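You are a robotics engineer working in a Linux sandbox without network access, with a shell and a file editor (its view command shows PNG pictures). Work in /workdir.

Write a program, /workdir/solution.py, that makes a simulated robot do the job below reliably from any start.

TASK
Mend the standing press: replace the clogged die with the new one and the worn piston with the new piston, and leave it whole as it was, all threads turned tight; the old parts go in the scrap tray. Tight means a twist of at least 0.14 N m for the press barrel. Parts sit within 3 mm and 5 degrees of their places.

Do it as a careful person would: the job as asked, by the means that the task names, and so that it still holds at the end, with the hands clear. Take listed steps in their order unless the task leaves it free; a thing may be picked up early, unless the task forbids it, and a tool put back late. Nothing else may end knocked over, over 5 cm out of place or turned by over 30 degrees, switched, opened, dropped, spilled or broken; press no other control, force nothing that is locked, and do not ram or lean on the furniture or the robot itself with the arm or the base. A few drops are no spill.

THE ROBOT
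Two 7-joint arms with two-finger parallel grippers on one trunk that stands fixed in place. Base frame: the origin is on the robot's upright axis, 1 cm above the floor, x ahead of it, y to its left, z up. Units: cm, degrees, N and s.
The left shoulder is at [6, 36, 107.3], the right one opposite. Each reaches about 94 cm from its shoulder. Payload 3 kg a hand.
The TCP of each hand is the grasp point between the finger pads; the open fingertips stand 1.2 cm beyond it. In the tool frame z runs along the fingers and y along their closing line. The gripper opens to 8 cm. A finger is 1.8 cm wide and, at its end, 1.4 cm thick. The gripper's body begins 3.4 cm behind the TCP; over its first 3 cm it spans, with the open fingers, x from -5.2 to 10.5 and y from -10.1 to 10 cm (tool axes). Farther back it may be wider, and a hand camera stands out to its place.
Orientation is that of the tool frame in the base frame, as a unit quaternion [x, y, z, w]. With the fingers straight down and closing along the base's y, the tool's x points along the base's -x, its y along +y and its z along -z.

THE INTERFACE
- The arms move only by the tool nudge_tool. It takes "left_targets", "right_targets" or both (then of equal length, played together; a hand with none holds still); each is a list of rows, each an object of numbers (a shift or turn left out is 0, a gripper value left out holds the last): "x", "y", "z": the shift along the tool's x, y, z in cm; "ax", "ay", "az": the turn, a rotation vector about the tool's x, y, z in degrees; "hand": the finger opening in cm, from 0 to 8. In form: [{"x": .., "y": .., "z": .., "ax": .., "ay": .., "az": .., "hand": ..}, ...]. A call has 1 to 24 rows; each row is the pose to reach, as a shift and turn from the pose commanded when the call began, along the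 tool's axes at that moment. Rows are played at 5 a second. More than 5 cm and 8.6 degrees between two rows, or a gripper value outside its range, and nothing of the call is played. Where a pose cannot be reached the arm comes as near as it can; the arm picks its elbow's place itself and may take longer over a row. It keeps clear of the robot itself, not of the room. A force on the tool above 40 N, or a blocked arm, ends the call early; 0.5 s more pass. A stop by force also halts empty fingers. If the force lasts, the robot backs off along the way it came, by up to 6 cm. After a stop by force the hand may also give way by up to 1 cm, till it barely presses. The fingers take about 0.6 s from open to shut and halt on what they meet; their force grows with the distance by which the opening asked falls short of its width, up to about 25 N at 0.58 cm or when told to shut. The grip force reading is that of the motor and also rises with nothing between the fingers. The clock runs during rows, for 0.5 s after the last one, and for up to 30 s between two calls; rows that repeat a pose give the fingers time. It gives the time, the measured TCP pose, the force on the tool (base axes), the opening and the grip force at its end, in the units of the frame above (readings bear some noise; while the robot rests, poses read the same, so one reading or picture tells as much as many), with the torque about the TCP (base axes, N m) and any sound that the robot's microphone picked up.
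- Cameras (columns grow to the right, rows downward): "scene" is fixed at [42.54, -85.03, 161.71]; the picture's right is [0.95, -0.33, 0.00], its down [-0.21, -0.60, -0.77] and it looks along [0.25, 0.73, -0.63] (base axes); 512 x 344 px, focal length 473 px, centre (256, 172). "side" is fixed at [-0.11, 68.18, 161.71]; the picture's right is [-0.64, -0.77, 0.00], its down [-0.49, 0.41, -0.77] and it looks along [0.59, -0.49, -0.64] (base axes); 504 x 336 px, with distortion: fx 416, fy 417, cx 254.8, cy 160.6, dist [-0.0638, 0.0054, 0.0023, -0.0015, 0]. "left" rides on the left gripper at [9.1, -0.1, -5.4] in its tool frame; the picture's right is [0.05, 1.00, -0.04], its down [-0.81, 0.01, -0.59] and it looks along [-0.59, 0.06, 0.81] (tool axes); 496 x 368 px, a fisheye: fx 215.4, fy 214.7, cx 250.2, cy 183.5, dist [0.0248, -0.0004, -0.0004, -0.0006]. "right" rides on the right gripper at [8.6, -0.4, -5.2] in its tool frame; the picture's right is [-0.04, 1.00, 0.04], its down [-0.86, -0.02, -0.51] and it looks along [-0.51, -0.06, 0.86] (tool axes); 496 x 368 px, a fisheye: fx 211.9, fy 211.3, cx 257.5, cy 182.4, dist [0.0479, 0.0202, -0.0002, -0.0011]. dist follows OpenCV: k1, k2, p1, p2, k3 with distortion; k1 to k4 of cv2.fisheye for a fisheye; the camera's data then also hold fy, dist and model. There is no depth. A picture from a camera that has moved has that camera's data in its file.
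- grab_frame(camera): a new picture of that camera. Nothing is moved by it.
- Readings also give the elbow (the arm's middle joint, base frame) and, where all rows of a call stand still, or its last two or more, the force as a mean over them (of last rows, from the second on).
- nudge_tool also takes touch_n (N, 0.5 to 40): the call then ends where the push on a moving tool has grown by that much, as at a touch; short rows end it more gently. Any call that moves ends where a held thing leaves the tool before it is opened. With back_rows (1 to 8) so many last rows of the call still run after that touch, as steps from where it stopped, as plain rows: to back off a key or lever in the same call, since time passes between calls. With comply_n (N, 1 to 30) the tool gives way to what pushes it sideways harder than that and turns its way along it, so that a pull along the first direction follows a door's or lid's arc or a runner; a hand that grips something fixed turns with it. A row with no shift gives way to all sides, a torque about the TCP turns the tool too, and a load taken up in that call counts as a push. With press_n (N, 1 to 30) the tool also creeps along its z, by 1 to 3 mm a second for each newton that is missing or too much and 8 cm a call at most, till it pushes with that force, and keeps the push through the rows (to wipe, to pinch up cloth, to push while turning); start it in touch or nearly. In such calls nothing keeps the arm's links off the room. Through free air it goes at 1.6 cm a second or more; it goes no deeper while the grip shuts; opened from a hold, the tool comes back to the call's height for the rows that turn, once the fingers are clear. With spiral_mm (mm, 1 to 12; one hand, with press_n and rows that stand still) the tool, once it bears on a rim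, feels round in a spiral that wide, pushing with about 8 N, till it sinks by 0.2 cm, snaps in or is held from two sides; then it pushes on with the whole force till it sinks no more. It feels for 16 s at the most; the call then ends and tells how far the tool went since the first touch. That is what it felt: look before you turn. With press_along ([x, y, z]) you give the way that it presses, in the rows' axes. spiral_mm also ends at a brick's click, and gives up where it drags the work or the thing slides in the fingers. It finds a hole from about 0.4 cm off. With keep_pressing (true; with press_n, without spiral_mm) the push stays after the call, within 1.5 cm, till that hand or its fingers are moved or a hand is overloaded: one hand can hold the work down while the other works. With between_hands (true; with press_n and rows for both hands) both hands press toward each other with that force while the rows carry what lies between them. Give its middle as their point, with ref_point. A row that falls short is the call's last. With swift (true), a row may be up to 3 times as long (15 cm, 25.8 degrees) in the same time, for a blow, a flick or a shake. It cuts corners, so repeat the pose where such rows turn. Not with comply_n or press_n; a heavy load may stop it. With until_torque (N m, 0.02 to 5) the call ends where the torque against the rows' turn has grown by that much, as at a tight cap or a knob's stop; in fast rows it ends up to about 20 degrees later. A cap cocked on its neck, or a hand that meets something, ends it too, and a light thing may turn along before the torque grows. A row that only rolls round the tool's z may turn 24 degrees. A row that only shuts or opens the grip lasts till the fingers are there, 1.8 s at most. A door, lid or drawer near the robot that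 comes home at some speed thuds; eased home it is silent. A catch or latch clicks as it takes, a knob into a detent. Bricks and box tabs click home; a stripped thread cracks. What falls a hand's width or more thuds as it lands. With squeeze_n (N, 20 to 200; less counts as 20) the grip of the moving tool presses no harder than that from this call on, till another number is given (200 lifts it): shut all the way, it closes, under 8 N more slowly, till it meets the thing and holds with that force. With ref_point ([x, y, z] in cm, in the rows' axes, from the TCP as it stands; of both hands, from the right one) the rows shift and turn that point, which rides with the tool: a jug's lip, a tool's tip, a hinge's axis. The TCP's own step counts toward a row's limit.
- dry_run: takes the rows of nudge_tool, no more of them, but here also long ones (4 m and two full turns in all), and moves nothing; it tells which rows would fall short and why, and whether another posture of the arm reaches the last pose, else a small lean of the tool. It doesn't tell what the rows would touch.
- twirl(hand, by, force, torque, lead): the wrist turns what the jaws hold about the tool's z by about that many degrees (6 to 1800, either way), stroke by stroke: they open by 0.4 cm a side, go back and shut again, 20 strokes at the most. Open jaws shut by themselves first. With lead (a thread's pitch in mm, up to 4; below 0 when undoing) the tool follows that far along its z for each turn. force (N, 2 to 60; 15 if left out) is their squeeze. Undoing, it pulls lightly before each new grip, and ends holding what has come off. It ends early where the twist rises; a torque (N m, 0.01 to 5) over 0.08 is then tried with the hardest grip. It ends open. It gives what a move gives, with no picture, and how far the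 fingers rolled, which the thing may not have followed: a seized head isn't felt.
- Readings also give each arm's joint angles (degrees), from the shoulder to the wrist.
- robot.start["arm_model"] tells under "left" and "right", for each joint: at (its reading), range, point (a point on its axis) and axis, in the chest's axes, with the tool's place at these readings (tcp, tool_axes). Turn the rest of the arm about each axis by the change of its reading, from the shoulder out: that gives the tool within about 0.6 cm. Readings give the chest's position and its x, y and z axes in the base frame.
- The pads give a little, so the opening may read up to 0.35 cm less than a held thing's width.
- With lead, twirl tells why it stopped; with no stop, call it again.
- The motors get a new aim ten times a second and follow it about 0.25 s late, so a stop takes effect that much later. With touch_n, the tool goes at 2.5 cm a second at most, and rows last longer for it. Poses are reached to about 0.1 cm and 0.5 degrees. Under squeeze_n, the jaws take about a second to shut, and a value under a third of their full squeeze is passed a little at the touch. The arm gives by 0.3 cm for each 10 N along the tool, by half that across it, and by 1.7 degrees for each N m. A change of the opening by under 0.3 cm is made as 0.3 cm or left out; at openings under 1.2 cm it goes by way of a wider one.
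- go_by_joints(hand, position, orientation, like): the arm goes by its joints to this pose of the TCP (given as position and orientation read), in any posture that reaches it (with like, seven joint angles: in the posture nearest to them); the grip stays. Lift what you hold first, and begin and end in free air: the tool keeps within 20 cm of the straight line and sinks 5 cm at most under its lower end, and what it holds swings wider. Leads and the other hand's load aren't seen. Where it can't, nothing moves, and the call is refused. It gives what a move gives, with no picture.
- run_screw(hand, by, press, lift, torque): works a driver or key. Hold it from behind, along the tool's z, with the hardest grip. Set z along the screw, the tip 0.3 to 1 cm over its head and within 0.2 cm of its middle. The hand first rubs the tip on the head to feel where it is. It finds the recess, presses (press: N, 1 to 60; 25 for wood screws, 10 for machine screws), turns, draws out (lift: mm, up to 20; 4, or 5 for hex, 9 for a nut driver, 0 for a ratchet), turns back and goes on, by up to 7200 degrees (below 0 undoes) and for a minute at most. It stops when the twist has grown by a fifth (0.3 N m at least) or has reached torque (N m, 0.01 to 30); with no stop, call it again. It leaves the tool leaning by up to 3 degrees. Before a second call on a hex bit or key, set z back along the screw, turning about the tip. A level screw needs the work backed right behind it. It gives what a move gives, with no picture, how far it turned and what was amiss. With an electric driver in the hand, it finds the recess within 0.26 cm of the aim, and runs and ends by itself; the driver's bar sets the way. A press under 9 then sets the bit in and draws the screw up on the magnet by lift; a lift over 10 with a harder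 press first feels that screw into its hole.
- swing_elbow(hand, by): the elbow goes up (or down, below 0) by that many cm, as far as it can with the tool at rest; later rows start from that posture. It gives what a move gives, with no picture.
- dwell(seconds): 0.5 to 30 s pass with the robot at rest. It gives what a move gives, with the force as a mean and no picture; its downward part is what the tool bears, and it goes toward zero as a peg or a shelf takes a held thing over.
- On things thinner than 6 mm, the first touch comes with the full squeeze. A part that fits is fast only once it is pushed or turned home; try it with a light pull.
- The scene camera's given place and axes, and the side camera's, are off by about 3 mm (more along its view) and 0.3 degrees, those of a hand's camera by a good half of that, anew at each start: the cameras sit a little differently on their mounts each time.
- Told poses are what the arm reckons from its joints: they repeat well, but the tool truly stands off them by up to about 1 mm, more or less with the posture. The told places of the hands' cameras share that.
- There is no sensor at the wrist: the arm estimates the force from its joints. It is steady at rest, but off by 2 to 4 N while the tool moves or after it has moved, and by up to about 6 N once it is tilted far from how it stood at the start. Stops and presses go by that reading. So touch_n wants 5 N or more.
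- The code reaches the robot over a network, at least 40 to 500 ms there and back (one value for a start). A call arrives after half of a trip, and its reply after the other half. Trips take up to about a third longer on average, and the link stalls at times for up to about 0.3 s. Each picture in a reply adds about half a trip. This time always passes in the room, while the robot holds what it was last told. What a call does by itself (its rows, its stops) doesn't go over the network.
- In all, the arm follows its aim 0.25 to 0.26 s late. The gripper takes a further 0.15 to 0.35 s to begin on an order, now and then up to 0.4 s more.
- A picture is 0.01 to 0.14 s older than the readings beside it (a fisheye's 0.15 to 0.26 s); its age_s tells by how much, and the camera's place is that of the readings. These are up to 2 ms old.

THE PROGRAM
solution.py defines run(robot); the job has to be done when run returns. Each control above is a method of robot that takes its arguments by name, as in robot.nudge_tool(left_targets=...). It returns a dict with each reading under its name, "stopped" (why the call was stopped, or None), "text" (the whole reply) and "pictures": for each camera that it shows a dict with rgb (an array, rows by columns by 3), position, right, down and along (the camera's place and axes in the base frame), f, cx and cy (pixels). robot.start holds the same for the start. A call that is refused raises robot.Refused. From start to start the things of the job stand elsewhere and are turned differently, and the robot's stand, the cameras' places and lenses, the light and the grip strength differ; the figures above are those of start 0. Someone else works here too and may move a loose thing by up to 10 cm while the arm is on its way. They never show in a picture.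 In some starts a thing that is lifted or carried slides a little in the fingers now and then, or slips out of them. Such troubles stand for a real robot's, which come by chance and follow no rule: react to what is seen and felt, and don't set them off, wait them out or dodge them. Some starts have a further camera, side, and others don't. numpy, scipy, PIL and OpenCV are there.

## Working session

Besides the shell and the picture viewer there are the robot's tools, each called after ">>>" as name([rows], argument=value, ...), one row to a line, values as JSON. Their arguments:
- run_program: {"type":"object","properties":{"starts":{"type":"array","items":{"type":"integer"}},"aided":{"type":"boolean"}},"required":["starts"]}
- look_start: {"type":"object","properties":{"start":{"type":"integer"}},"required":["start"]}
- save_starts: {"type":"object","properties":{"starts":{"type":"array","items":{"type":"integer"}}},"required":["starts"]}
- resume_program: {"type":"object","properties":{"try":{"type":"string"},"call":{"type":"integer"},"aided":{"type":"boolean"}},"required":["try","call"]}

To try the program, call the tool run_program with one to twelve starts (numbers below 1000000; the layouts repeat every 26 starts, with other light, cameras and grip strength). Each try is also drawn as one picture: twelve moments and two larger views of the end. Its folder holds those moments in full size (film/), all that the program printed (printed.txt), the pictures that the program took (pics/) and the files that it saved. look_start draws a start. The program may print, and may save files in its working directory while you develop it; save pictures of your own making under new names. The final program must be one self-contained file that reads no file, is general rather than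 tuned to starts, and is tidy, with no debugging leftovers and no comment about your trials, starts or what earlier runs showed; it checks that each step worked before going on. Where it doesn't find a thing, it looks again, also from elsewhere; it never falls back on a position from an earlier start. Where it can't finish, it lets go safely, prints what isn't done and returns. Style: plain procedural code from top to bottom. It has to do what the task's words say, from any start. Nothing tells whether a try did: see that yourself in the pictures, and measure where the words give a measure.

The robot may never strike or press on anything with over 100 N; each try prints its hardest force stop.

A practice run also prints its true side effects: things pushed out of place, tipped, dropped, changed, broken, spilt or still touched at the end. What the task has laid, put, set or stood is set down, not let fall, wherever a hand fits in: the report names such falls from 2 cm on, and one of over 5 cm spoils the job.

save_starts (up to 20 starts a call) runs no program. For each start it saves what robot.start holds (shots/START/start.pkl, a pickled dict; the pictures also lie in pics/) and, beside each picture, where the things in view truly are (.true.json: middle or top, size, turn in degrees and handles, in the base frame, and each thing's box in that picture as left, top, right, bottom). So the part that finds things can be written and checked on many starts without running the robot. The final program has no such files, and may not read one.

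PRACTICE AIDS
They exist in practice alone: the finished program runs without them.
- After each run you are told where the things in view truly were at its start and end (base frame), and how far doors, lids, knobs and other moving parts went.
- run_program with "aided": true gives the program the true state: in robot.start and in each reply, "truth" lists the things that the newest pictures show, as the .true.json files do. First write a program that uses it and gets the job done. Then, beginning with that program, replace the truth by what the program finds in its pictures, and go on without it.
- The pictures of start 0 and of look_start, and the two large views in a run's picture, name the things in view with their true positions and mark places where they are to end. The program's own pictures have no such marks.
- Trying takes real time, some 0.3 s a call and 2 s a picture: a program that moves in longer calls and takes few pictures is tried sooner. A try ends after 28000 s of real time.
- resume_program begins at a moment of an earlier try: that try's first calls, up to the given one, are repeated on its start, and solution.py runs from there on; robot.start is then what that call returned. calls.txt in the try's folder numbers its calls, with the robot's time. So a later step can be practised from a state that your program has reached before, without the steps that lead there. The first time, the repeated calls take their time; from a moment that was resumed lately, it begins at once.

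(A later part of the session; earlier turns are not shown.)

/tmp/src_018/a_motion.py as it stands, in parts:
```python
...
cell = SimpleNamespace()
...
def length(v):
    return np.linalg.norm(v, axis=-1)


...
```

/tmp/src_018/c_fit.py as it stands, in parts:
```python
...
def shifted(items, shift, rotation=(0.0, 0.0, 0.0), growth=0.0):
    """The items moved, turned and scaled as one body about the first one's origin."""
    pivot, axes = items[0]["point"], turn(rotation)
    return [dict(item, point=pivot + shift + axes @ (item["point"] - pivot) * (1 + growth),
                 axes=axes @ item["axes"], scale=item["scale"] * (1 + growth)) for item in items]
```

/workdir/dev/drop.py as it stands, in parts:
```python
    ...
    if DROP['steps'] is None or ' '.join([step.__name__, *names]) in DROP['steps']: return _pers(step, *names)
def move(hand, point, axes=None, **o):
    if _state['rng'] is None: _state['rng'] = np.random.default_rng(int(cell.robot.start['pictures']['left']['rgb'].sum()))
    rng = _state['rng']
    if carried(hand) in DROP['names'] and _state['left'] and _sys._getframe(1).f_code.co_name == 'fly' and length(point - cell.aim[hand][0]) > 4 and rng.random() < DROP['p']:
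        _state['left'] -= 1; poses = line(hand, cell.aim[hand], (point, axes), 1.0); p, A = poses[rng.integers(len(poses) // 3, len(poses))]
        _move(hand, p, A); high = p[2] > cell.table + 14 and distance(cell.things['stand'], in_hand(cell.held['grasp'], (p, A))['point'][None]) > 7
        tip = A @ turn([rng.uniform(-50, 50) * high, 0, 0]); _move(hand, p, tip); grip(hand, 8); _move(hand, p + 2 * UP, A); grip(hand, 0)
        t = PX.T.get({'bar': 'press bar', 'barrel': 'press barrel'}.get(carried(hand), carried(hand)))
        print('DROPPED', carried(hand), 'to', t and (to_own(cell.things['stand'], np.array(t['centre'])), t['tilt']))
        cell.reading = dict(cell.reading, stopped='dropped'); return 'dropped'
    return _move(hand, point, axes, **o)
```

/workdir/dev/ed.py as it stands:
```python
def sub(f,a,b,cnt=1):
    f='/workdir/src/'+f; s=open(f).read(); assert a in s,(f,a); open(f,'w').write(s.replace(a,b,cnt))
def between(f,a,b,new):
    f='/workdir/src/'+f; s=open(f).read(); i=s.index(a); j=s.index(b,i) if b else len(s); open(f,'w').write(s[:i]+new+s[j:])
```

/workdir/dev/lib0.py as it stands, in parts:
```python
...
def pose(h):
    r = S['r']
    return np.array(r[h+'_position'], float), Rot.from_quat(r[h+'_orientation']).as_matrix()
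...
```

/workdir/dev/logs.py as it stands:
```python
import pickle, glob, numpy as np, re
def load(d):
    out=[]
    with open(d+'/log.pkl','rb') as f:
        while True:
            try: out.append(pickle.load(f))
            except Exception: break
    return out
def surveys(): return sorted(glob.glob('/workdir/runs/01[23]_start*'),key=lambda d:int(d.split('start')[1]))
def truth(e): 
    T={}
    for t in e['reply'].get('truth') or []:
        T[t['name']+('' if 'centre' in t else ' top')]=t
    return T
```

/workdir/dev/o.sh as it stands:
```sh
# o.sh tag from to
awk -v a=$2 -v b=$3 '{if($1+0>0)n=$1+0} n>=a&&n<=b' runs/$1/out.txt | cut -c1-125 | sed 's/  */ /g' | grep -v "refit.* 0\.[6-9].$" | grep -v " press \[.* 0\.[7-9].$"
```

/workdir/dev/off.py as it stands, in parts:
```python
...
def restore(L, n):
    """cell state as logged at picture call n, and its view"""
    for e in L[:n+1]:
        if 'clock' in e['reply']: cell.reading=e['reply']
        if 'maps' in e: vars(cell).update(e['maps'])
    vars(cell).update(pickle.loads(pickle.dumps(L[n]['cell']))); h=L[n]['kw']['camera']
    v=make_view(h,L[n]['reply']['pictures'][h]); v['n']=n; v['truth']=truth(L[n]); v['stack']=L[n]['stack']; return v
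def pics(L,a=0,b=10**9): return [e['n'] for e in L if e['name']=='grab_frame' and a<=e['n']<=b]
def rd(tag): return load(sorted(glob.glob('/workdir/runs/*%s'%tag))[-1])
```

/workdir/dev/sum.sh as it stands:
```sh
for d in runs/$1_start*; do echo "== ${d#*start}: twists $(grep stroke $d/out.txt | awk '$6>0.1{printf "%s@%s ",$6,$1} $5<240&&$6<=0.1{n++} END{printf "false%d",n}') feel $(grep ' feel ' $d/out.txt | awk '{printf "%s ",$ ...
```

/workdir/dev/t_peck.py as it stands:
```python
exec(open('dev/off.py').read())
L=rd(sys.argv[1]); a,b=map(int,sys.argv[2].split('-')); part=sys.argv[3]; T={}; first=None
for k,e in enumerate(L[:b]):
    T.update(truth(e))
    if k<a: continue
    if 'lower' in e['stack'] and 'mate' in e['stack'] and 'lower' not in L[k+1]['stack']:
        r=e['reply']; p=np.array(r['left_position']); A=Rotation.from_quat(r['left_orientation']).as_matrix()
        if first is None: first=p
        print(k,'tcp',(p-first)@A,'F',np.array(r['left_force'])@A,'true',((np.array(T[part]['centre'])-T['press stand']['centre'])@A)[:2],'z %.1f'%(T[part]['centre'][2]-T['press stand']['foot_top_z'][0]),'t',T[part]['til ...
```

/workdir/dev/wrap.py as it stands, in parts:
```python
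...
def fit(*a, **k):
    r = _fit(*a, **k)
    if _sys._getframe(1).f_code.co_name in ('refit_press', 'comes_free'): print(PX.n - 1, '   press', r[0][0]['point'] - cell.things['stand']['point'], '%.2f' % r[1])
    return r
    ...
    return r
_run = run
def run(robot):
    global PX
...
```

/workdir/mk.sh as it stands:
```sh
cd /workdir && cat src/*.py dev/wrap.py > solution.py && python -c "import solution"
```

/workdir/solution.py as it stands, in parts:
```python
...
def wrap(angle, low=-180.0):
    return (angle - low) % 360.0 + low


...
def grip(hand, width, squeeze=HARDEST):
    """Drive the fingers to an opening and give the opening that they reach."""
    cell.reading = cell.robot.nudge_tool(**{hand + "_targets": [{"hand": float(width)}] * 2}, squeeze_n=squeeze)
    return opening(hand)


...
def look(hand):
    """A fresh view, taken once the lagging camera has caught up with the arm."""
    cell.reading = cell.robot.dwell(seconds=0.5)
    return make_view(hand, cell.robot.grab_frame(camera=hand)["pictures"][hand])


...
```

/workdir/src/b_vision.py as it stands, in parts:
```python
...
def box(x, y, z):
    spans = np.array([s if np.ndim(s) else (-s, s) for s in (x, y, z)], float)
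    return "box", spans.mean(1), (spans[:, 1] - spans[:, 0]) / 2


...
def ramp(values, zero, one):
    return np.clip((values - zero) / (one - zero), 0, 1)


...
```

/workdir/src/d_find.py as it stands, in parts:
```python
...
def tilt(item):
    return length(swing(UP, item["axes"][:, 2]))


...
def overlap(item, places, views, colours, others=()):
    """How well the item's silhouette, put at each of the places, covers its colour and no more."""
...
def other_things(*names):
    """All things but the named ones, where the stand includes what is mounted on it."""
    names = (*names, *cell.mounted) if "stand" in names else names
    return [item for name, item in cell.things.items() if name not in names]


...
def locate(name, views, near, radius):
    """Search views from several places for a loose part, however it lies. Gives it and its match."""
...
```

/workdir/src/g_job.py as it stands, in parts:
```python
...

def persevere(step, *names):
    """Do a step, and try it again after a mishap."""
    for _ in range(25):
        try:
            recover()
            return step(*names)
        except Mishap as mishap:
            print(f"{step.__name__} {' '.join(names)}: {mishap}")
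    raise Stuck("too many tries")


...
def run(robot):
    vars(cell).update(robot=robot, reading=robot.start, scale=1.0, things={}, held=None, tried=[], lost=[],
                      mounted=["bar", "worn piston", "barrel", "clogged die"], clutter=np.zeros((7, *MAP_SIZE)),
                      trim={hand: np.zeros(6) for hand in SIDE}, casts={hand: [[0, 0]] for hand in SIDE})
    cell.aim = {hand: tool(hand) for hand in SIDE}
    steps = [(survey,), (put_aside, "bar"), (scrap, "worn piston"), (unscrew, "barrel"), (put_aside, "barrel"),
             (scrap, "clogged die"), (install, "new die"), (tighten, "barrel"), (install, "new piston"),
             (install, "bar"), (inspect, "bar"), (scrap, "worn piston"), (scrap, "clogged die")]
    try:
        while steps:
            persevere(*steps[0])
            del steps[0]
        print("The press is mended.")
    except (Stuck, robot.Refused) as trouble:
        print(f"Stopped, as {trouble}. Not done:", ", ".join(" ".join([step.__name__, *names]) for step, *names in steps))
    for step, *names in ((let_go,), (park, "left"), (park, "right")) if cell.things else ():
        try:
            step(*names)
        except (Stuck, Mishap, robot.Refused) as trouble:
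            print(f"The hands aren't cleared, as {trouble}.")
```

>>> run_program(starts=[26,33,41,42,51,27,31,35,38,44], aided=true)

```text
start 26: the program ran to its end; ended at 169 s after 85 calls; force stops 0; side effects: hp bar is still touched; picture: runs/019_start26/film.png
truly, at the start (base frame, cm): press stand middle [66.0, 9.6, 80.5], turned -87.0 degrees; new die middle [80.2, 30.3, 74.9], turned -109.0 degrees; new piston middle [67.2, 27.4, 76.4], turned -162.0 degrees; press bar middle [66.0, 9.6, 86.7], turned -87.0 degrees; press barrel middle [66.0, 9.6, 80.8], turned -87.0 degrees; worn piston middle [66.0, 9.6, 82.7], turned -87.0 degrees; scrap tray top [71.0, -13.9, 73.5], turned -90.0 degrees; spares block middle [76.3, 31.9, 74.4], turned -88.0 degrees; folded red t-shirt middle [68.3, 54.2, 76.2], turned -84.0 degrees; folded white t-shirt middle [68.0, 54.5, 74.1], turned -87.0 degrees; scrap tray middle [71.0, -13.9, 74.6], turned -90.0 degrees; metal ring mould middle [77.0, 6.4, 74.0], turned -95.0 degrees
truly, at the end (base frame, cm): press stand middle [66.0, 9.6, 80.5], turned -87.0 degrees; new die middle [80.2, 30.3, 74.9], turned -109.0 degrees; new piston middle [67.2, 27.4, 76.4], turned -162.0 degrees; press bar middle [76.4, 15.0, 91.2], turned -28.0 degrees; press barrel middle [66.0, 9.6, 80.8], turned -87.0 degrees; worn piston middle [66.0, 9.6, 82.7], turned -87.0 degrees; scrap tray top [71.0, -13.9, 73.5], turned -90.0 degrees; metal ring mould middle [77.0, 6.4, 74.0], turned -95.0 degrees; spares block middle [76.3, 31.9, 74.4], turned -88.0 degrees; scrap tray middle [71.0, -13.9, 74.6], turned -90.0 degrees; folded red t-shirt middle [68.3, 54.2, 76.2], turned -84.0 degrees; leaflet middle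 [113.4, 6.2, 86.3], turned -85.0 degrees; folded white t-shirt middle [68.0, 54.5, 74.1], turned -87.0 degrees; metal ring mould middle [90.2, -20.0, 74.0], turned -152.0 degrees; square tray middle [73.0, -36.6, 74.4], turned -85.0 degrees
ValueError: setting an array element with a sequence. The requested array has an inhomogen | 86 calls 218 s

start 33: the program ran to its end; ended at 429 s after 184 calls; force stops 0; side effects: none; picture: runs/019_start33/film.png
truly, at the start (base frame, cm): press stand middle [64.0, 0.5, 81.2], turned -96.0 degrees; new die middle [72.9, 17.8, 74.4], turned 34.0 degrees; new piston middle [71.1, 26.4, 77.1], turned 135.0 degrees; press bar middle [64.0, 0.5, 87.3], turned -96.0 degrees; press barrel middle [64.0, 0.5, 81.5], turned -96.0 degrees; worn piston middle [64.0, 0.5, 83.3], turned -96.0 degrees; scrap tray top [68.5, -22.6, 74.2], turned -96.0 degrees; scrap tray middle [68.5, -22.6, 75.3], turned -96.0 degrees; square tray middle [68.1, -44.0, 75.1], turned -92.0 degrees; spares block middle [81.3, 21.7, 75.1], turned -50.0 degrees; metal ring mould middle [85.3, -39.0, 74.8], turned -141.0 degrees; folded red t-shirt middle [74.4, 46.7, 76.9], turned -91.0 degrees; metal ring mould middle [77.2, -1.8, 74.8], turned -101.0 degrees
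truly, at the end (base frame, cm): press stand middle [64.0, 0.5, 81.2], turned -96.0 degrees; new die middle [72.9, 17.8, 74.4], turned 34.0 degrees; new piston middle [71.1, 26.4, 77.1], turned 135.0 degrees; press bar middle [64.1, 0.5, 87.3], turned -96.0 degrees; press barrel middle [64.0, 0.5, 81.5], turned -96.0 degrees; worn piston middle [64.0, 0.4, 83.3], turned -96.0 degrees; scrap tray top [68.5, -22.6, 74.2], turned -96.0 degrees; square tray middle [68.1, -44.0, 75.1], turned -92.0 degrees; folded red t-shirt middle [74.5, 47.0, 76.9], turned -90.0 degrees; folded white t-shirt middle [74.1, 47.1, 74.8], turned -94.0 degrees
The press is mended. | 185 calls 465 s

start 41: the program ran to its end; ended at 537 s after 225 calls; force stops 0; side effects: none; picture: runs/019_start41/film.png
truly, at the start (base frame, cm): press stand middle [64.6, 6.2, 81.3], turned -83.0 degrees; new die middle [77.2, 28.4, 75.9], turned -10.0 degrees; new piston middle [78.2, 18.3, 77.4], turned -157.0 degrees; press bar middle [64.6, 6.2, 87.3], turned -83.0 degrees; press barrel middle [64.6, 6.2, 81.6], turned -83.0 degrees; worn piston middle [64.6, 6.2, 83.4], turned -83.0 degrees; scrap tray top [72.7, -19.8, 74.6], turned -90.0 degrees; scrap tray middle [72.7, -19.8, 75.6], turned -90.0 degrees; square tray middle [66.2, -42.9, 75.6], turned -92.0 degrees; metal ring mould middle [84.9, -33.0, 75.1], turned -174.0 degrees; metal ring mould middle [75.4, -0.7, 75.1], turned -102.0 degrees
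truly, at the end (base frame, cm): press stand middle [64.6, 6.2, 81.3], turned -83.0 degrees; new die middle [77.2, 28.4, 75.9], turned -10.0 degrees; new piston middle [78.2, 18.3, 77.4], turned -157.0 degrees; press bar middle [64.6, 6.2, 87.3], turned -83.0 degrees; press barrel middle [64.6, 6.2, 81.6], turned -83.0 degrees; worn piston middle [64.6, 6.2, 83.4], turned -83.0 degrees; scrap tray top [72.7, -19.7, 74.6], turned -89.0 degrees; square tray middle [66.2, -42.9, 75.6], turned -92.0 degrees; folded red t-shirt middle [72.6, 47.8, 77.3], turned -91.0 degrees; folded white t-shirt middle [72.3, 48.2, 75.2], turned -94.0 degrees
The press is mended. | 226 calls 566 s

start 42: the program ran to its end; ended at 362 s after 183 calls; force stops 0; side effects: none; picture: runs/019_start42/film.png
truly, at the start (base frame, cm): press stand middle [63.6, 5.3, 81.0], turned -85.0 degrees; new die middle [70.6, 19.9, 75.3], turned -163.0 degrees; new piston middle [73.5, 29.6, 78.1], turned 119.0 degrees; press bar middle [63.6, 5.3, 87.2], turned -85.0 degrees; press barrel middle [63.6, 5.3, 81.3], turned -85.0 degrees; worn piston middle [63.6, 5.3, 83.1], turned -85.0 degrees; scrap tray top [77.5, -19.6, 73.9], turned -109.0 degrees; scrap tray middle [77.5, -19.6, 74.8], turned -109.0 degrees; square tray middle [72.8, -41.9, 74.8], turned -87.0 degrees; spares block middle [73.3, 26.2, 74.8], turned -93.0 degrees
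truly, at the end (base frame, cm): press stand middle [63.6, 5.2, 81.0], turned -85.0 degrees; new die middle [70.6, 19.9, 75.3], turned -163.0 degrees; new piston middle [73.5, 29.6, 78.1], turned 119.0 degrees; press bar middle [63.6, 5.2, 87.2], turned -85.0 degrees; press barrel middle [63.6, 5.2, 81.3], turned -85.0 degrees; worn piston middle [63.6, 5.2, 83.1], turned -85.0 degrees; scrap tray top [77.5, -19.6, 73.9], turned -109.0 degrees; folded red t-shirt middle [70.8, 49.0, 76.6], turned -86.0 degrees; folded white t-shirt middle [70.5, 49.4, 74.5], turned -88.0 degrees; square tray middle [72.8, -41.9, 74.8], turned -87.0 degrees
The press is mended. | 184 calls 431 s

start 51: the program ran to its end; ended at 167 s after 90 calls; force stops 0; side effects: hp bar is still touched; picture: runs/019_start51/film.png
truly, at the start (base frame, cm): press stand middle [67.7, 24.7, 82.3], turned -77.0 degrees; new die middle [72.0, 43.1, 76.4], turned 89.0 degrees; new piston middle [65.5, 49.7, 78.0], turned 126.0 degrees; press bar middle [67.7, 24.7, 88.8], turned -77.0 degrees; press barrel middle [67.7, 24.7, 82.7], turned -149.0 degrees; worn piston middle [67.7, 24.7, 84.5], turned -77.0 degrees; scrap tray top [75.2, 1.5, 74.9], turned -91.0 degrees
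truly, at the end (base frame, cm): press stand middle [67.7, 24.7, 82.3], turned -77.0 degrees; new die middle [72.0, 43.1, 76.4], turned 89.0 degrees; new piston middle [65.5, 49.7, 78.0], turned 126.0 degrees; press bar middle [76.6, 31.5, 92.9], turned -22.0 degrees; press barrel middle [67.7, 24.7, 82.7], turned -149.0 degrees; worn piston middle [67.7, 24.7, 84.5], turned -77.0 degrees; scrap tray top [75.2, 1.5, 74.9], turned -91.0 degrees; metal ring mould middle [78.0, 23.3, 75.4], turned -86.0 degrees; spares block middle [72.7, 50.3, 75.9], turned -118.0 degrees; leaflet middle [104.8, 34.6, 86.9], turned -97.0 degrees; scrap tray middle [75.2, 1.5, 75.9], turned -91.0 degrees; folded red t-shirt middle [62.0, 69.2, 77.5], turned -75.0 degrees; folded white t-shirt middle [61.7, 69.5, 75.5], turned -78.0 degrees
ValueError: setting an array element with a sequence. The requested array has an inhomogen | 91 calls 209 s

start 27: the program ran to its end; ended at 228 s after 113 calls; force stops 0; side effects: hp bar is still touched; picture: runs/019_start27/film.png
truly, at the start (base frame, cm): press stand middle [72.2, 3.9, 81.6], turned -110.0 degrees; new die middle [81.9, 26.1, 74.5], turned -169.0 degrees; new piston middle [82.2, 32.2, 77.3], turned -56.0 degrees; press bar middle [72.2, 3.9, 88.1], turned -110.0 degrees; press barrel middle [72.2, 3.9, 81.9], turned -110.0 degrees; worn piston middle [72.2, 3.9, 83.8], turned -110.0 degrees; scrap tray top [71.7, -19.9, 74.1], turned -112.0 degrees; spares block middle [70.6, 27.9, 75.2], turned -84.0 degrees; folded red t-shirt middle [73.2, 49.0, 76.9], turned -88.0 degrees; folded white t-shirt middle [72.9, 49.3, 74.8], turned -90.0 degrees; scrap tray middle [71.7, -19.9, 75.1], turned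 -112.0 degrees
truly, at the end (base frame, cm): press stand middle [72.2, 3.9, 81.6], turned -110.0 degrees; new die middle [81.9, 26.1, 74.5], turned -169.0 degrees; new piston middle [82.2, 32.2, 77.3], turned -56.0 degrees; press bar middle [62.0, 14.1, 93.6], turned -90.0 degrees; press barrel middle [72.2, 3.9, 81.9], turned -110.0 degrees; worn piston middle [72.3, 3.9, 83.8], turned -110.0 degrees; scrap tray top [71.7, -19.9, 74.1], turned -112.0 degrees; spares block middle [70.6, 27.9, 75.2], turned -84.0 degrees; metal ring mould middle [78.8, 0.7, 74.7], turned -98.0 degrees; folded red t-shirt middle [73.2, 49.0, 76.9], turned -88.0 degrees; folded white t-shirt middle [72.9, 49.3, 74.8], turned -90.0 degrees; square tray middle [71.9, -45.1, 75.1], turned -87.0 degrees; scrap tray middle [71.7, -19.9, 75.1], turned -112.0 degrees
ValueError: setting an array element with a sequence. The requested array has an inhomogen | 114 calls 276 s

start 31: the program ran to its end; ended at 233 s after 113 calls; force stops 0; side effects: hp bar is still touched; picture: runs/019_start31/film.png
truly, at the start (base frame, cm): press stand middle [66.4, -9.2, 81.6], turned -92.0 degrees; new die middle [74.5, 12.0, 76.0], turned -143.0 degrees; new piston middle [79.0, 16.6, 77.5], turned -170.0 degrees; press bar middle [66.4, -9.2, 87.6], turned -92.0 degrees; press barrel middle [66.4, -9.2, 81.8], turned -92.0 degrees; worn piston middle [66.4, -9.2, 83.6], turned -92.0 degrees; scrap tray top [76.9, -32.6, 74.6], turned -89.0 degrees; scrap tray middle [76.9, -32.6, 75.6], turned -89.0 degrees; metal ring mould middle [75.4, -13.1, 75.1], turned -107.0 degrees; square tray middle [62.3, -54.3, 75.6], turned -98.0 degrees; metal ring mould middle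 [83.4, -46.6, 75.1], turned -155.0 degrees; spares block middle [72.4, 14.5, 75.5], turned -95.0 degrees
truly, at the end (base frame, cm): press stand middle [66.4, -9.2, 81.6], turned -92.0 degrees; new die middle [74.5, 12.0, 76.0], turned -143.0 degrees; new piston middle [79.0, 16.6, 77.5], turned -170.0 degrees; press bar middle [62.0, 11.9, 89.8], turned -111.0 degrees; press barrel middle [66.4, -9.2, 81.8], turned -92.0 degrees; worn piston middle [66.5, -9.2, 83.6], turned -92.0 degrees; scrap tray top [76.9, -32.6, 74.6], turned -89.0 degrees; spares block middle [72.4, 14.5, 75.5], turned -95.0 degrees; folded red t-shirt middle [77.2, 35.4, 77.3], turned -96.0 degrees; folded white t-shirt middle [77.0, 35.8, 75.2], turned -99.0 degrees; metal ring mould middle [75.4, -13.1, 75.1], turned -107.0 degrees; square tray middle [62.3, -54.3, 75.6], turned -98.0 degrees
ValueError: setting an array element with a sequence. The requested array has an inhomogen | 114 calls 278 s

start 35: the program ran to its end; ended at 1382 s after 638 calls; force stops 0; side effects: none; picture: runs/019_start35/film.png
truly, at the start (base frame, cm): press stand middle [66.5, -0.9, 81.5], turned -107.0 degrees; new die middle [76.3, 25.4, 74.0], turned 68.0 degrees; new piston middle [86.1, 24.4, 78.3], turned 81.0 degrees; press bar middle [66.5, -0.9, 88.4], turned -107.0 degrees; press barrel middle [66.5, -0.9, 81.8], turned -107.0 degrees; worn piston middle [66.5, -0.9, 83.9], turned -107.0 degrees; scrap tray top [67.6, -26.0, 73.6], turned -103.0 degrees; scrap tray middle [67.6, -26.0, 74.5], turned -103.0 degrees; spares block middle [81.4, 20.4, 74.7], turned -111.0 degrees
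truly, at the end (base frame, cm): press stand middle [66.5, -0.9, 81.5], turned -107.0 degrees; new die middle [76.3, 25.4, 74.0], turned 68.0 degrees; new piston middle [86.1, 24.4, 78.3], turned 81.0 degrees; press bar middle [66.5, -0.9, 88.4], turned -107.0 degrees; press barrel middle [66.5, -0.9, 81.8], turned -107.0 degrees; worn piston middle [66.5, -0.9, 83.9], turned -107.0 degrees; scrap tray top [67.6, -26.0, 73.6], turned -103.0 degrees; square tray middle [60.1, -47.7, 74.5], turned -110.0 degrees; scrap tray middle [67.6, -26.0, 74.5], turned -103.0 degrees
The press is mended. | 639 calls 1510 s

start 38: the program ran to its end; ended at 217 s after 116 calls; force stops 0; side effects: hp bar is still touched; picture: runs/019_start38/film.png
truly, at the start (base frame, cm): press stand middle [63.5, 0.9, 81.2], turned -90.0 degrees; new die middle [66.1, 18.5, 73.9], turned 27.0 degrees; new piston middle [74.9, 29.2, 78.1], turned -160.0 degrees; press bar middle [63.5, 0.9, 87.9], turned -90.0 degrees; press barrel middle [63.5, 0.9, 81.5], turned -90.0 degrees; worn piston middle [63.5, 0.9, 83.5], turned -90.0 degrees; scrap tray top [73.1, -23.0, 73.5], turned -93.0 degrees; scrap tray middle [73.1, -23.0, 74.6], turned -93.0 degrees; spares block middle [72.2, 26.7, 74.6], turned -78.0 degrees; folded red t-shirt middle [66.7, 46.6, 76.2], turned -85.0 degrees; metal ring mould middle [74.9, -1.3, 74.1], turned -95.0 degrees
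truly, at the end (base frame, cm): press stand middle [63.5, 0.9, 81.2], turned -90.0 degrees; new die middle [66.1, 18.5, 73.9], turned 27.0 degrees; new piston middle [74.9, 29.2, 78.1], turned -160.0 degrees; press bar middle [82.0, 18.0, 89.3], turned 50.0 degrees; press barrel middle [63.5, 0.9, 81.5], turned -90.0 degrees; worn piston middle [63.5, 0.9, 83.5], turned -90.0 degrees; scrap tray top [73.1, -23.0, 73.5], turned -93.0 degrees; spares block middle [72.2, 26.7, 74.6], turned -78.0 degrees; metal ring mould middle [74.9, -1.3, 74.1], turned -95.0 degrees; leaflet middle [108.5, -0.4, 87.3], turned -83.0 degrees; folded red t-shirt middle [66.7, 46.6, 76.2], turned -85.0 degrees; folded white t-shirt middle [66.4, 47.0, 74.2], turned -87.0 degrees; square tray middle [70.4, -45.8, 74.5], turned -83.0 degrees; scrap tray middle [73.1, -23.0, 74.6], turned -93.0 degrees; green washing tub middle [93.1, 52.6, 76.9], turned -86.0 degrees; orange t-shirt middle [93.8, 53.5, 77.0], its own corners (two of the hem, then the upper outer ends) [[85.7, 53.6, 73.7], [93.3, 55.7, 73.7], [96.2, 44.1, 73.6], [87.3, 60.6, 73.8]], the middle of its top edge [102.2, 48.7, 73.7], 17% lying open
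ValueError: setting an array element with a sequence. The requested array has an inhomogen | 117 calls 259 s

start 44: the program ran to its end; ended at 200 s after 86 calls; force stops 0; side effects: hp bar is still touched; picture: runs/019_start44/film.png
truly, at the start (base frame, cm): press stand middle [65.4, 9.3, 81.6], turned -76.0 degrees; new die middle [66.6, 28.3, 75.0], turned -172.0 degrees; new piston middle [77.4, 35.7, 78.7], turned -73.0 degrees; press bar middle [65.4, 9.3, 87.5], turned -76.0 degrees; press barrel middle [65.4, 9.3, 81.8], turned -76.0 degrees; worn piston middle [65.4, 9.3, 83.6], turned -76.0 degrees; scrap tray top [80.8, -10.3, 74.7], turned -88.0 degrees; scrap tray middle [80.8, -10.3, 75.7], turned -88.0 degrees; square tray middle [73.1, -38.1, 75.7], turned -89.0 degrees
truly, at the end (base frame, cm): press stand middle [65.4, 9.3, 81.6], turned -76.0 degrees; new die middle [66.6, 28.3, 75.0], turned -172.0 degrees; new piston middle [77.4, 35.7, 78.7], turned -73.0 degrees; press bar middle [71.3, 11.6, 90.5], turned -66.0 degrees; press barrel middle [65.4, 9.3, 81.8], turned -76.0 degrees; worn piston middle [65.4, 9.3, 83.6], turned -76.0 degrees; scrap tray top [80.8, -10.3, 74.7], turned -88.0 degrees; metal ring mould middle [76.7, 7.2, 75.4], turned -94.0 degrees; spares block middle [74.5, 35.9, 75.7], turned -83.0 degrees; scrap tray middle [80.8, -10.3, 75.7], turned -88.0 degrees; leaflet middle [104.9, 15.2, 88.1], turned -74.0 degrees; square tray middle [73.1, -38.1, 75.7], turned -89.0 degrees; folded red t-shirt middle [67.3, 54.9, 77.5], turned -83.0 degrees; folded white t-shirt middle [66.9, 55.2, 75.4], turned -86.0 degrees
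ValueError: setting an array element with a sequence. The requested array has an inhomogen | 87 calls 243 s
```

```bash
cd /workdir && tail -8 runs/019_start26/out.txt | head -3 | cut -c1-150; sed -i "s/\['point'\]\[None\]) > 7/['point'][None])[0] > 7/" dev/drop.py; for s in 33 41 42 35; do sh dev/sum.sh 019 | grep -A8 "== $s" | awk 'NR==1||!/^==/{print} NR>1&&/^==/{exit}' | cut -c1-150; done; sh dev/o.sh 019_start35 95 330 | grep -v "lower left -> -0.0" | head -40
```

```text
    stop = move(hand, *leg)
  File "solution.py", line 1810, in move
    tip = A @ turn([rng.uniform(-50, 50) * high, 0, 0]); _move(hand, p, tip); grip(hand, 8); _move(hand, p + 2 * UP, A); grip(hand, 0)
== 33: twists false0 feel 0.11 0.01  pecks 0 3 bumps 
   113 DROPPED bar to (array([31.05,  1.07,  0.65]), 0)
   113 install bar: the left hand stopped on its way (dropped)
== 41: twists false0 feel 0.34 0.00  pecks 0 3 bumps 
   112 DROPPED bar to (array([ -0.56, -11.86,   0.67]), 0)
   112 install bar: the left hand stopped on its way (dropped)
   150 DROPPED bar to (array([-22.82,   7.52,   0.67]), 0)
   150 install bar: the left hand stopped on its way (dropped)
== 42: twists false0 feel 0.01 -0.02  pecks 0 3 bumps 
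   114 DROPPED bar to (array([  7.62, -15.41,   0.72]), 0)
   114 install bar: the left hand stopped on its way (dropped)
== 35: twists false0 feel -0.02 -0.02  pecks 0 0 0 24 3 bumps 
   93 DROPPED bar to (array([15.98,  6.74,  0.77]), 0)
   93 put_aside bar: the left hand stopped on its way (dropped)
   182 install bar: the left hand stopped on its way ( the held thing left the tool; the commanded pose is now t
   218 DROPPED bar to (array([18.96,  7.47,  9.31]), 0)
   218 install bar: the left hand stopped on its way (dropped)
   278 DROPPED bar to (array([18.25,  4.72,  0.77]), 180)
   278 install bar: the left hand stopped on its way (dropped)
101 == seek bar t193
111 locate bar -> [64.52 17.74 73.92] t0 0.89
125 locate bar -> [63.22 15.41 73.92] t0 0.52
135 locate bar -> [64.46 17.71 73.92] t0 0.88
150 locate bar -> [63.26 15.47 73.92] t0 0.53
151 == put_aside bar t327
151 == pick bar left lean0 c0.8 t327
154 refit bar [ 0. -0.05 0. ] t0.0 0.42
159 grasp [-5.53 0. 1.23] p0.1 w3.17 true [-2.94 -0.05 1.15] 0
161 == set_down t366
163 check_grasp -> 0.00
163 grasp [-5.53 0. 1.23] p0.1 w3.17 true [-2.83 0. 1.19] 0
171 refit bar [-0.07 -0.04 0. ] t0.0 0.43
172 == install bar t381
172 == pick bar left lean0 c1.3 t381
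175 refit bar [-0. 0.01 0. ] t0.0 0.49
180 grasp [-4.39 0. 0.74] p-0.1 w3.20 true [-1.76 -0.02 0.67] 0
182 == mate bar t393
182 STOP stopped in row 5 (left hand): the held thing left the tool; the commanded pose is now the measured one ['persevere
install bar: the left hand stopped on its way (stopped in row 5 (left hand): the held thing left the tool; the commanded pose
185 == seek bar t398
195 locate bar -> [64.66 20.89 73.92] t0 0.87
206 locate bar -> [64.7 20.89 73.92] t0 0.89
207 == install bar t453
207 == pick bar left lean0 c4.7 t453
216 grasp [-4.35 0. 0.75] p-0.0 w3.20 true [-4.28 -0.07 0.67] 0
218 == mate bar t494
DROPPED bar to (array([18.96, 7.47, 9.31]), 0)
install bar: the left hand stopped on its way (dropped)
225 == seek bar t504
235 locate bar -> [68.89 21.33 73.92] t0 0.56
246 locate bar -> [65.72 17.13 73.92] t0 0.49
256 locate bar -> [68.84 21.35 73.92] t0 0.56
267 locate bar -> [67.31 19.28 73.92] t0 0.91
268 == install bar t617
268 == pick bar left lean0 c5.9 t617
276 grasp [-4.43 0.01 0.74] p-0.2 w3.20 true [-4.4 -0.03 0.66] 180
278 == mate bar t649
278 STOP stopped in row 1 (left hand): the held thing left the tool; the commanded pose is now the measured one ['persevere
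DROPPED bar to (array([18.25, 4.72, 0.77]), 180)
```

```bash
cd /workdir && sh dev/o.sh 019_start35 279 620 | grep -v "lower left" | head -32; python dev/t_peck.py 019_start35 300-620 "press bar" | sed 's/die.*//' | head -30
```

```text
285 == seek bar t659
295 locate bar -> [68.98 21.56 73.92] t0 0.55
306 locate bar -> [65.85 17.27 73.92] t0 0.47
316 locate bar -> [67.33 19.41 73.92] t0 0.86
327 locate bar -> [70.41 23.52 73.92] t0 0.46
340 locate bar -> [71.37 13.54 85.45] t55 0.36
352 locate bar -> [67.94 20.18 73.92] t0 0.62
353 == install bar t849
353 == pick bar left lean0 c10.5 t849
356 refit bar [ 0.06 -0.01 0. ] t0.0 0.42
361 grasp [-4.36 0. 0.76] p0.3 w3.20 true [-5.34 0.01 0.68] 180
363 == mate bar t880
366 check_grasp -> 0.19
366 grasp [-4.36 0.01 0.94] p0.3 w3.20 true [-5.24 -0. 0.78] 180
417 check_grasp -> 0.00
417 grasp [-4.36 0.01 0.94] p0.3 w3.20 true [-5.28 -0.02 0.76] 180
470 check_grasp -> 0.00
470 grasp [-4.36 0.01 0.94] p0.3 w3.20 true [-5.31 -0.03 0.73] 180
517 == put_aside bar t1079
517 == set_down t1079
520 check_grasp -> 0.00
520 grasp [-4.36 0.01 0.94] p0.3 w3.20 true [-5.22 -0.05 0.75] 180
528 refit bar [0.02 0.04 0. ] t0.0 0.28
529 == seek bar t1097
539 locate bar -> [63.56 17.18 73.92] t0 0.91
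550 locate bar -> [66.1 22.13 73.92] t0 0.51
560 locate bar -> [63.51 17.21 73.92] t0 0.89
571 locate bar -> [66.11 22.11 73.92] t0 0.51
583 locate bar -> [69.07 9.99 85.72] t30 0.46
593 locate bar -> [63.54 17.16 73.92] t0 0.94
594 == pick bar left lean0 c1.3 t1294
604 grasp [-4.42 -0. 0.72] p-0.2 w3.20 true [-4.39 -0.01 0.64] 180
369 tcp [0. 0. 0.] F [ 1.91  0.77 -0.82] true [-1.02 -0.05] z 17.4 t 180 
376 tcp [-0.15 -0.06  0.  ] F [ 0.02  0.1  -1.6 ] true [-1.12 -0.06] z 17.4 t 180 
380 tcp [-0.1  -0.05  0.  ] F [ 0.78  0.5  -0.3 ] true [-1.02 -0.09] z 17.4 t 180 
387 tcp [ 0.01 -0.09  0.02] F [-0.03  1.58 -1.31] true [-0.93 -0.17] z 17.4 t 180 
394 tcp [-0.02  0.07  0.  ] F [ 0.88  1.19 -1.11] true [-1.01 -0.03] z 17.4 t 180 
401 tcp [ 0.06 -0.03  0.01] F [ 0.18  1.3  -1.41] true [-0.9  -0.08] z 17.4 t 180 
404 tcp [-0.05 -0.17 -0.01] F [ 0.72  1.35 -0.51] true [-1.07 -0.22] z 17.4 t 180 
411 tcp [ 0.14 -0.02  0.01] F [ 1.23  1.3  -1.2 ] true [-0.81 -0.01] z 17.4 t 180 
424 tcp [ 0.04  0.17 -0.  ] F [ 1.04  1.03 -1.51] true [-0.97  0.06] z 17.4 t 180 
427 tcp [-0.11  0.13  0.  ] F [ 1.29  0.12 -1.31] true [-1.07  0.08] z 17.4 t 180 
431 tcp [ 0.21  0.02 -0.  ] F [ 0.6   2.01 -0.8 ] true [-0.78  0.02] z 17.4 t 180 
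437 tcp [ 0.11 -0.12 -0.  ] F [ 1.17  1.11 -0.9 ] true [-0.82 -0.16] z 17.4 t 180 
444 tcp [ 0.16  0.11 -0.  ] F [ 1.96  0.96 -1.32] true [-0.78 -0.04] z 17.4 t 180 
451 tcp [-0.16  0.02  0.  ] F [-0.5   0.78 -1.3 ] true [-1.09  0.01] z 17.4 t 180 
458 tcp [ 0.09 -0.29  0.03] F [ 1.49  0.81 -1.31] true [-0.86 -0.27] z 17.4 t 180 
465 tcp [0.08 0.12 0.02] F [-0.37  0.85 -0.2 ] true [-0.89  0.04] z 17.4 t 180 
477 tcp [-0.2  -0.21 -0.01] F [ 0.39  0.93 -0.7 ] true [-1.18 -0.27] z 17.4 t 180 
484 tcp [-0.22  0.05 -0.01] F [ 0.07  0.92 -1.2 ] true [-1.19  0.04] z 17.4 t 180 
487 tcp [-0.04  0.23  0.02] F [ 1.37 -0.62 -1.11] true [-1.04  0.2 ] z 17.4 t 180 
494 tcp [-0.25 -0.06  0.01] F [ 1.17  1.1  -1.1 ] true [-1.19 -0.06] z 17.4 t 180 
501 tcp [-0.21  0.24  0.  ] F [-0.13  0.25  0.2 ] true [-1.15  0.13] z 17.4 t 180 
508 tcp [-0.1  -0.29  0.01] F [-0.19  1.1  -1.4 ] true [-0.99 -0.33] z 17.4 t 180 
511 tcp [ 0.22 -0.11  0.01] F [ 0.17  0.57 -0.7 ] true [-0.72 -0.2 ] z 17.4 t 180 
514 tcp [-0.14 -0.12  0.  ] F [ 0.82  1.   -1.21] true [-1.05 -0.25] z 17.4 t 180 
619 tcp [0.01 0.12 2.19] F [ 0.99  0.84 -1.2 ] true [-0.   -0.02] z 15.2 t 180 
```

```bash
cd /workdir && python - <<'E'
exec(open('/workdir/dev/ed.py').read())
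between('d_find.py','def judge(','    cover = overlap(item, item','''def marks_match(bar, views):
    """How well the bar's ends and holes match: only they tell where it lies along its length."""
    marks = dict(bar, solids=[box((x, x), 1.5, 0.7) for x in (-13.5, 13.5)] + bar["solids"][1:])
    return fit(lambda n: shifted([marks], n), [0.05] * 3, views, [bar, *other_things("bar")], (3, 2), 0.15)[1]


def judge(name, item, views, spread, reaches=(5, 3, 2)):
    """Refine a guess at a part's pose. Gives the part and how well it matches (0 to 1)."""
    (item,), share = fit(lambda n: shifted([item], n[:3], n[3:]), spread, views, other_things(name), reaches)
    if name == "bar":
        share *= ramp(marks_match(item, views), 0.1, 0.7)
''')
between('d_find.py','    found = [judge(name, item, views, spread, reaches) for cover','    if shape == "block":\n        found','''    guesses = [item for cover, item in guesses if cover > 0.7 * max(best for best, _ in guesses)]
    if shape == "bar":
        fits = [fit(lambda n: shifted([item], n[:3], n[3:]), spread, views, other_things(name), reaches) for item in guesses]
        guesses = [max((shifted([bar], x * bar["axes"][:, 0])[0] for x in np.arange(-8, 8, 0.25)),
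                       key=lambda item: marks_match(item, views))
                   for (bar,), _ in sorted(fits, key=lambda found: -found[1])[:3]]
    found = [judge(name, item, views, spread, reaches) for item in guesses]
''')
E
cat > dev/t_bar2.py <<'E'
exec(open('dev/off.py').read())
import time,re
for tag in sys.argv[1:]:
    tag,*sel=tag.split(':'); L=rd(tag)
    for line in open(sorted(glob.glob('runs/*%s'%tag))[-1]+'/out.txt'):
        m=re.match(r'(\d+) +locate (.*) ->',line)
        if not m or L[int(m[1])]['stack'][-2]!='views_round' or sel and m[1] not in sel: continue
        n=int(m[1]); name=m[2]; vs=[restore(L,k) for k in pics(L,0,n)[-3:]]; st='study' in L[n]['stack']; T={}
        for e in L[:n+1]: T.update(truth(e))
        tr=T[{'bar':'press bar','barrel':'press barrel','block':'spares block','stand':'press stand'}.get(name,name)]
        t=time.time(); it,sc=locate(name,vs,cell.things[name]['point'],(14 if name=='bar' else 6) if st else 26)
        print(tag,n,name,'study'*st,'err',it and it['point']-tr['centre'],it and 't%.0f/%d'%(tilt(it),tr['tilt']),'%.2f was %s %.0fs'%(sc,line.split()[-1],time.time()-t))
E
python dev/t_bar2.py 019_start35
```

```text
019_start35 68 new piston study err [ 0.   -0.09 -0.1 ] t0/0 0.78 was 0.78 1s
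019_start35 82 new die study err [-0.   -0.06 -0.13] t0/0 0.85 was 0.85 1s
019_start35 111 bar  err [-0.08  0.04 -0.08] t0/0 0.89 was 0.89 21s
019_start35 125 bar study err [-0.09  0.01 -0.08] t0/0 0.90 was 0.52 25s
019_start35 135 bar  err [-0.14  0.02 -0.08] t0/0 0.88 was 0.88 22s
019_start35 150 bar study err [-0.06  0.05 -0.08] t0/0 0.89 was 0.53 26s
019_start35 195 bar  err [-0.04 -0.02 -0.08] t0/0 0.87 was 0.87 24s
019_start35 206 bar study err [-0.   -0.01 -0.08] t0/0 0.89 was 0.89 28s
019_start35 235 bar  err [ 2.5  -1.75 -9.28] t0/0 0.88 was 0.56 22s
019_start35 246 bar study err [ 2.53 -1.77 -9.28] t0/0 0.88 was 0.49 24s
019_start35 256 bar  err [ 2.43 -1.76 -9.28] t0/0 0.86 was 0.56 20s
019_start35 267 bar study err [ 2.51 -1.72 -9.28] t0/0 0.91 was 0.91 24s
019_start35 295 bar  err [-0.   -0.   -0.08] t0/180 0.87 was 0.55 22s
019_start35 306 bar study err [ 0.01  0.   -0.08] t0/180 0.88 was 0.47 24s
019_start35 316 bar  err [-0.07  0.01 -0.08] t0/180 0.86 was 0.86 21s
019_start35 327 bar study err [-0.02 -0.03 -0.08] t0/180 0.88 was 0.46 25s
019_start35 340 bar  err [-0.02  0.16 -0.08] t0/180 0.68 was 0.36 12s
019_start35 352 bar study err [-0.04 -0.01 -0.08] t0/180 0.91 was 0.62 18s
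019_start35 539 bar  err [-0.04 -0.02 -0.08] t0/180 0.91 was 0.91 22s
019_start35 550 bar study err [-0.    0.01 -0.08] t0/180 0.90 was 0.51 26s
019_start35 560 bar  err [-0.09  0.01 -0.08] t0/180 0.89 was 0.89 20s
019_start35 571 bar study err [-0.   -0.02 -0.08] t0/180 0.91 was 0.51 27s
019_start35 583 bar  err [22.03 16.46  3.23] t86/180 0.37 was 0.46 13s
019_start35 593 bar study err [-0.06 -0.04 -0.08] t0/180 0.94 was 0.94 19s
```

```bash
cd /workdir && python - <<'E'
exec(open('/workdir/dev/ed.py').read())
sub('g_job.py','''    except (Stuck, robot.Refused) as trouble:
        print(f"Stopped''','''    except Exception as trouble:
        print(f"Stopped''')
sub('g_job.py','''        except (Stuck, Mishap, robot.Refused) as trouble:
            print(f"The hands''','''        except Exception as trouble:
            print(f"The hands''')
s=open('dev/wrap.py').read()
s=s.replace('''_run = run
''','''_persevere = persevere
def _p(*a):
    try: return _persevere(*a)
    except Stuck: raise
    except Exception: _tb.print_exc(file=_sys.stdout); raise
persevere = _p
_run = run
''')
open('dev/wrap.py','w').write(s)
s=open('dev/drop.py').read()
s=s.replace("p=0.3","p=0.5").replace("rng.integers(len(poses) // 3, len(poses))","rng.integers(len(poses))").replace("def persevere(step, *names):","def _pp(step, *names):").replace("def move(","persevere = _pp\ndef move(").replace("rng.uniform(-50, 50)","rng.uniform(-60, 60)")
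s=s.replace("grip(hand, 0)\n","grip(hand, 0); look(hand)\n")
open('dev/drop.py','w').write(s)
E
cat src/*.py dev/wrap.py dev/drop.py > solution.py && python -c "import solution"
```

```text
(no output)
```

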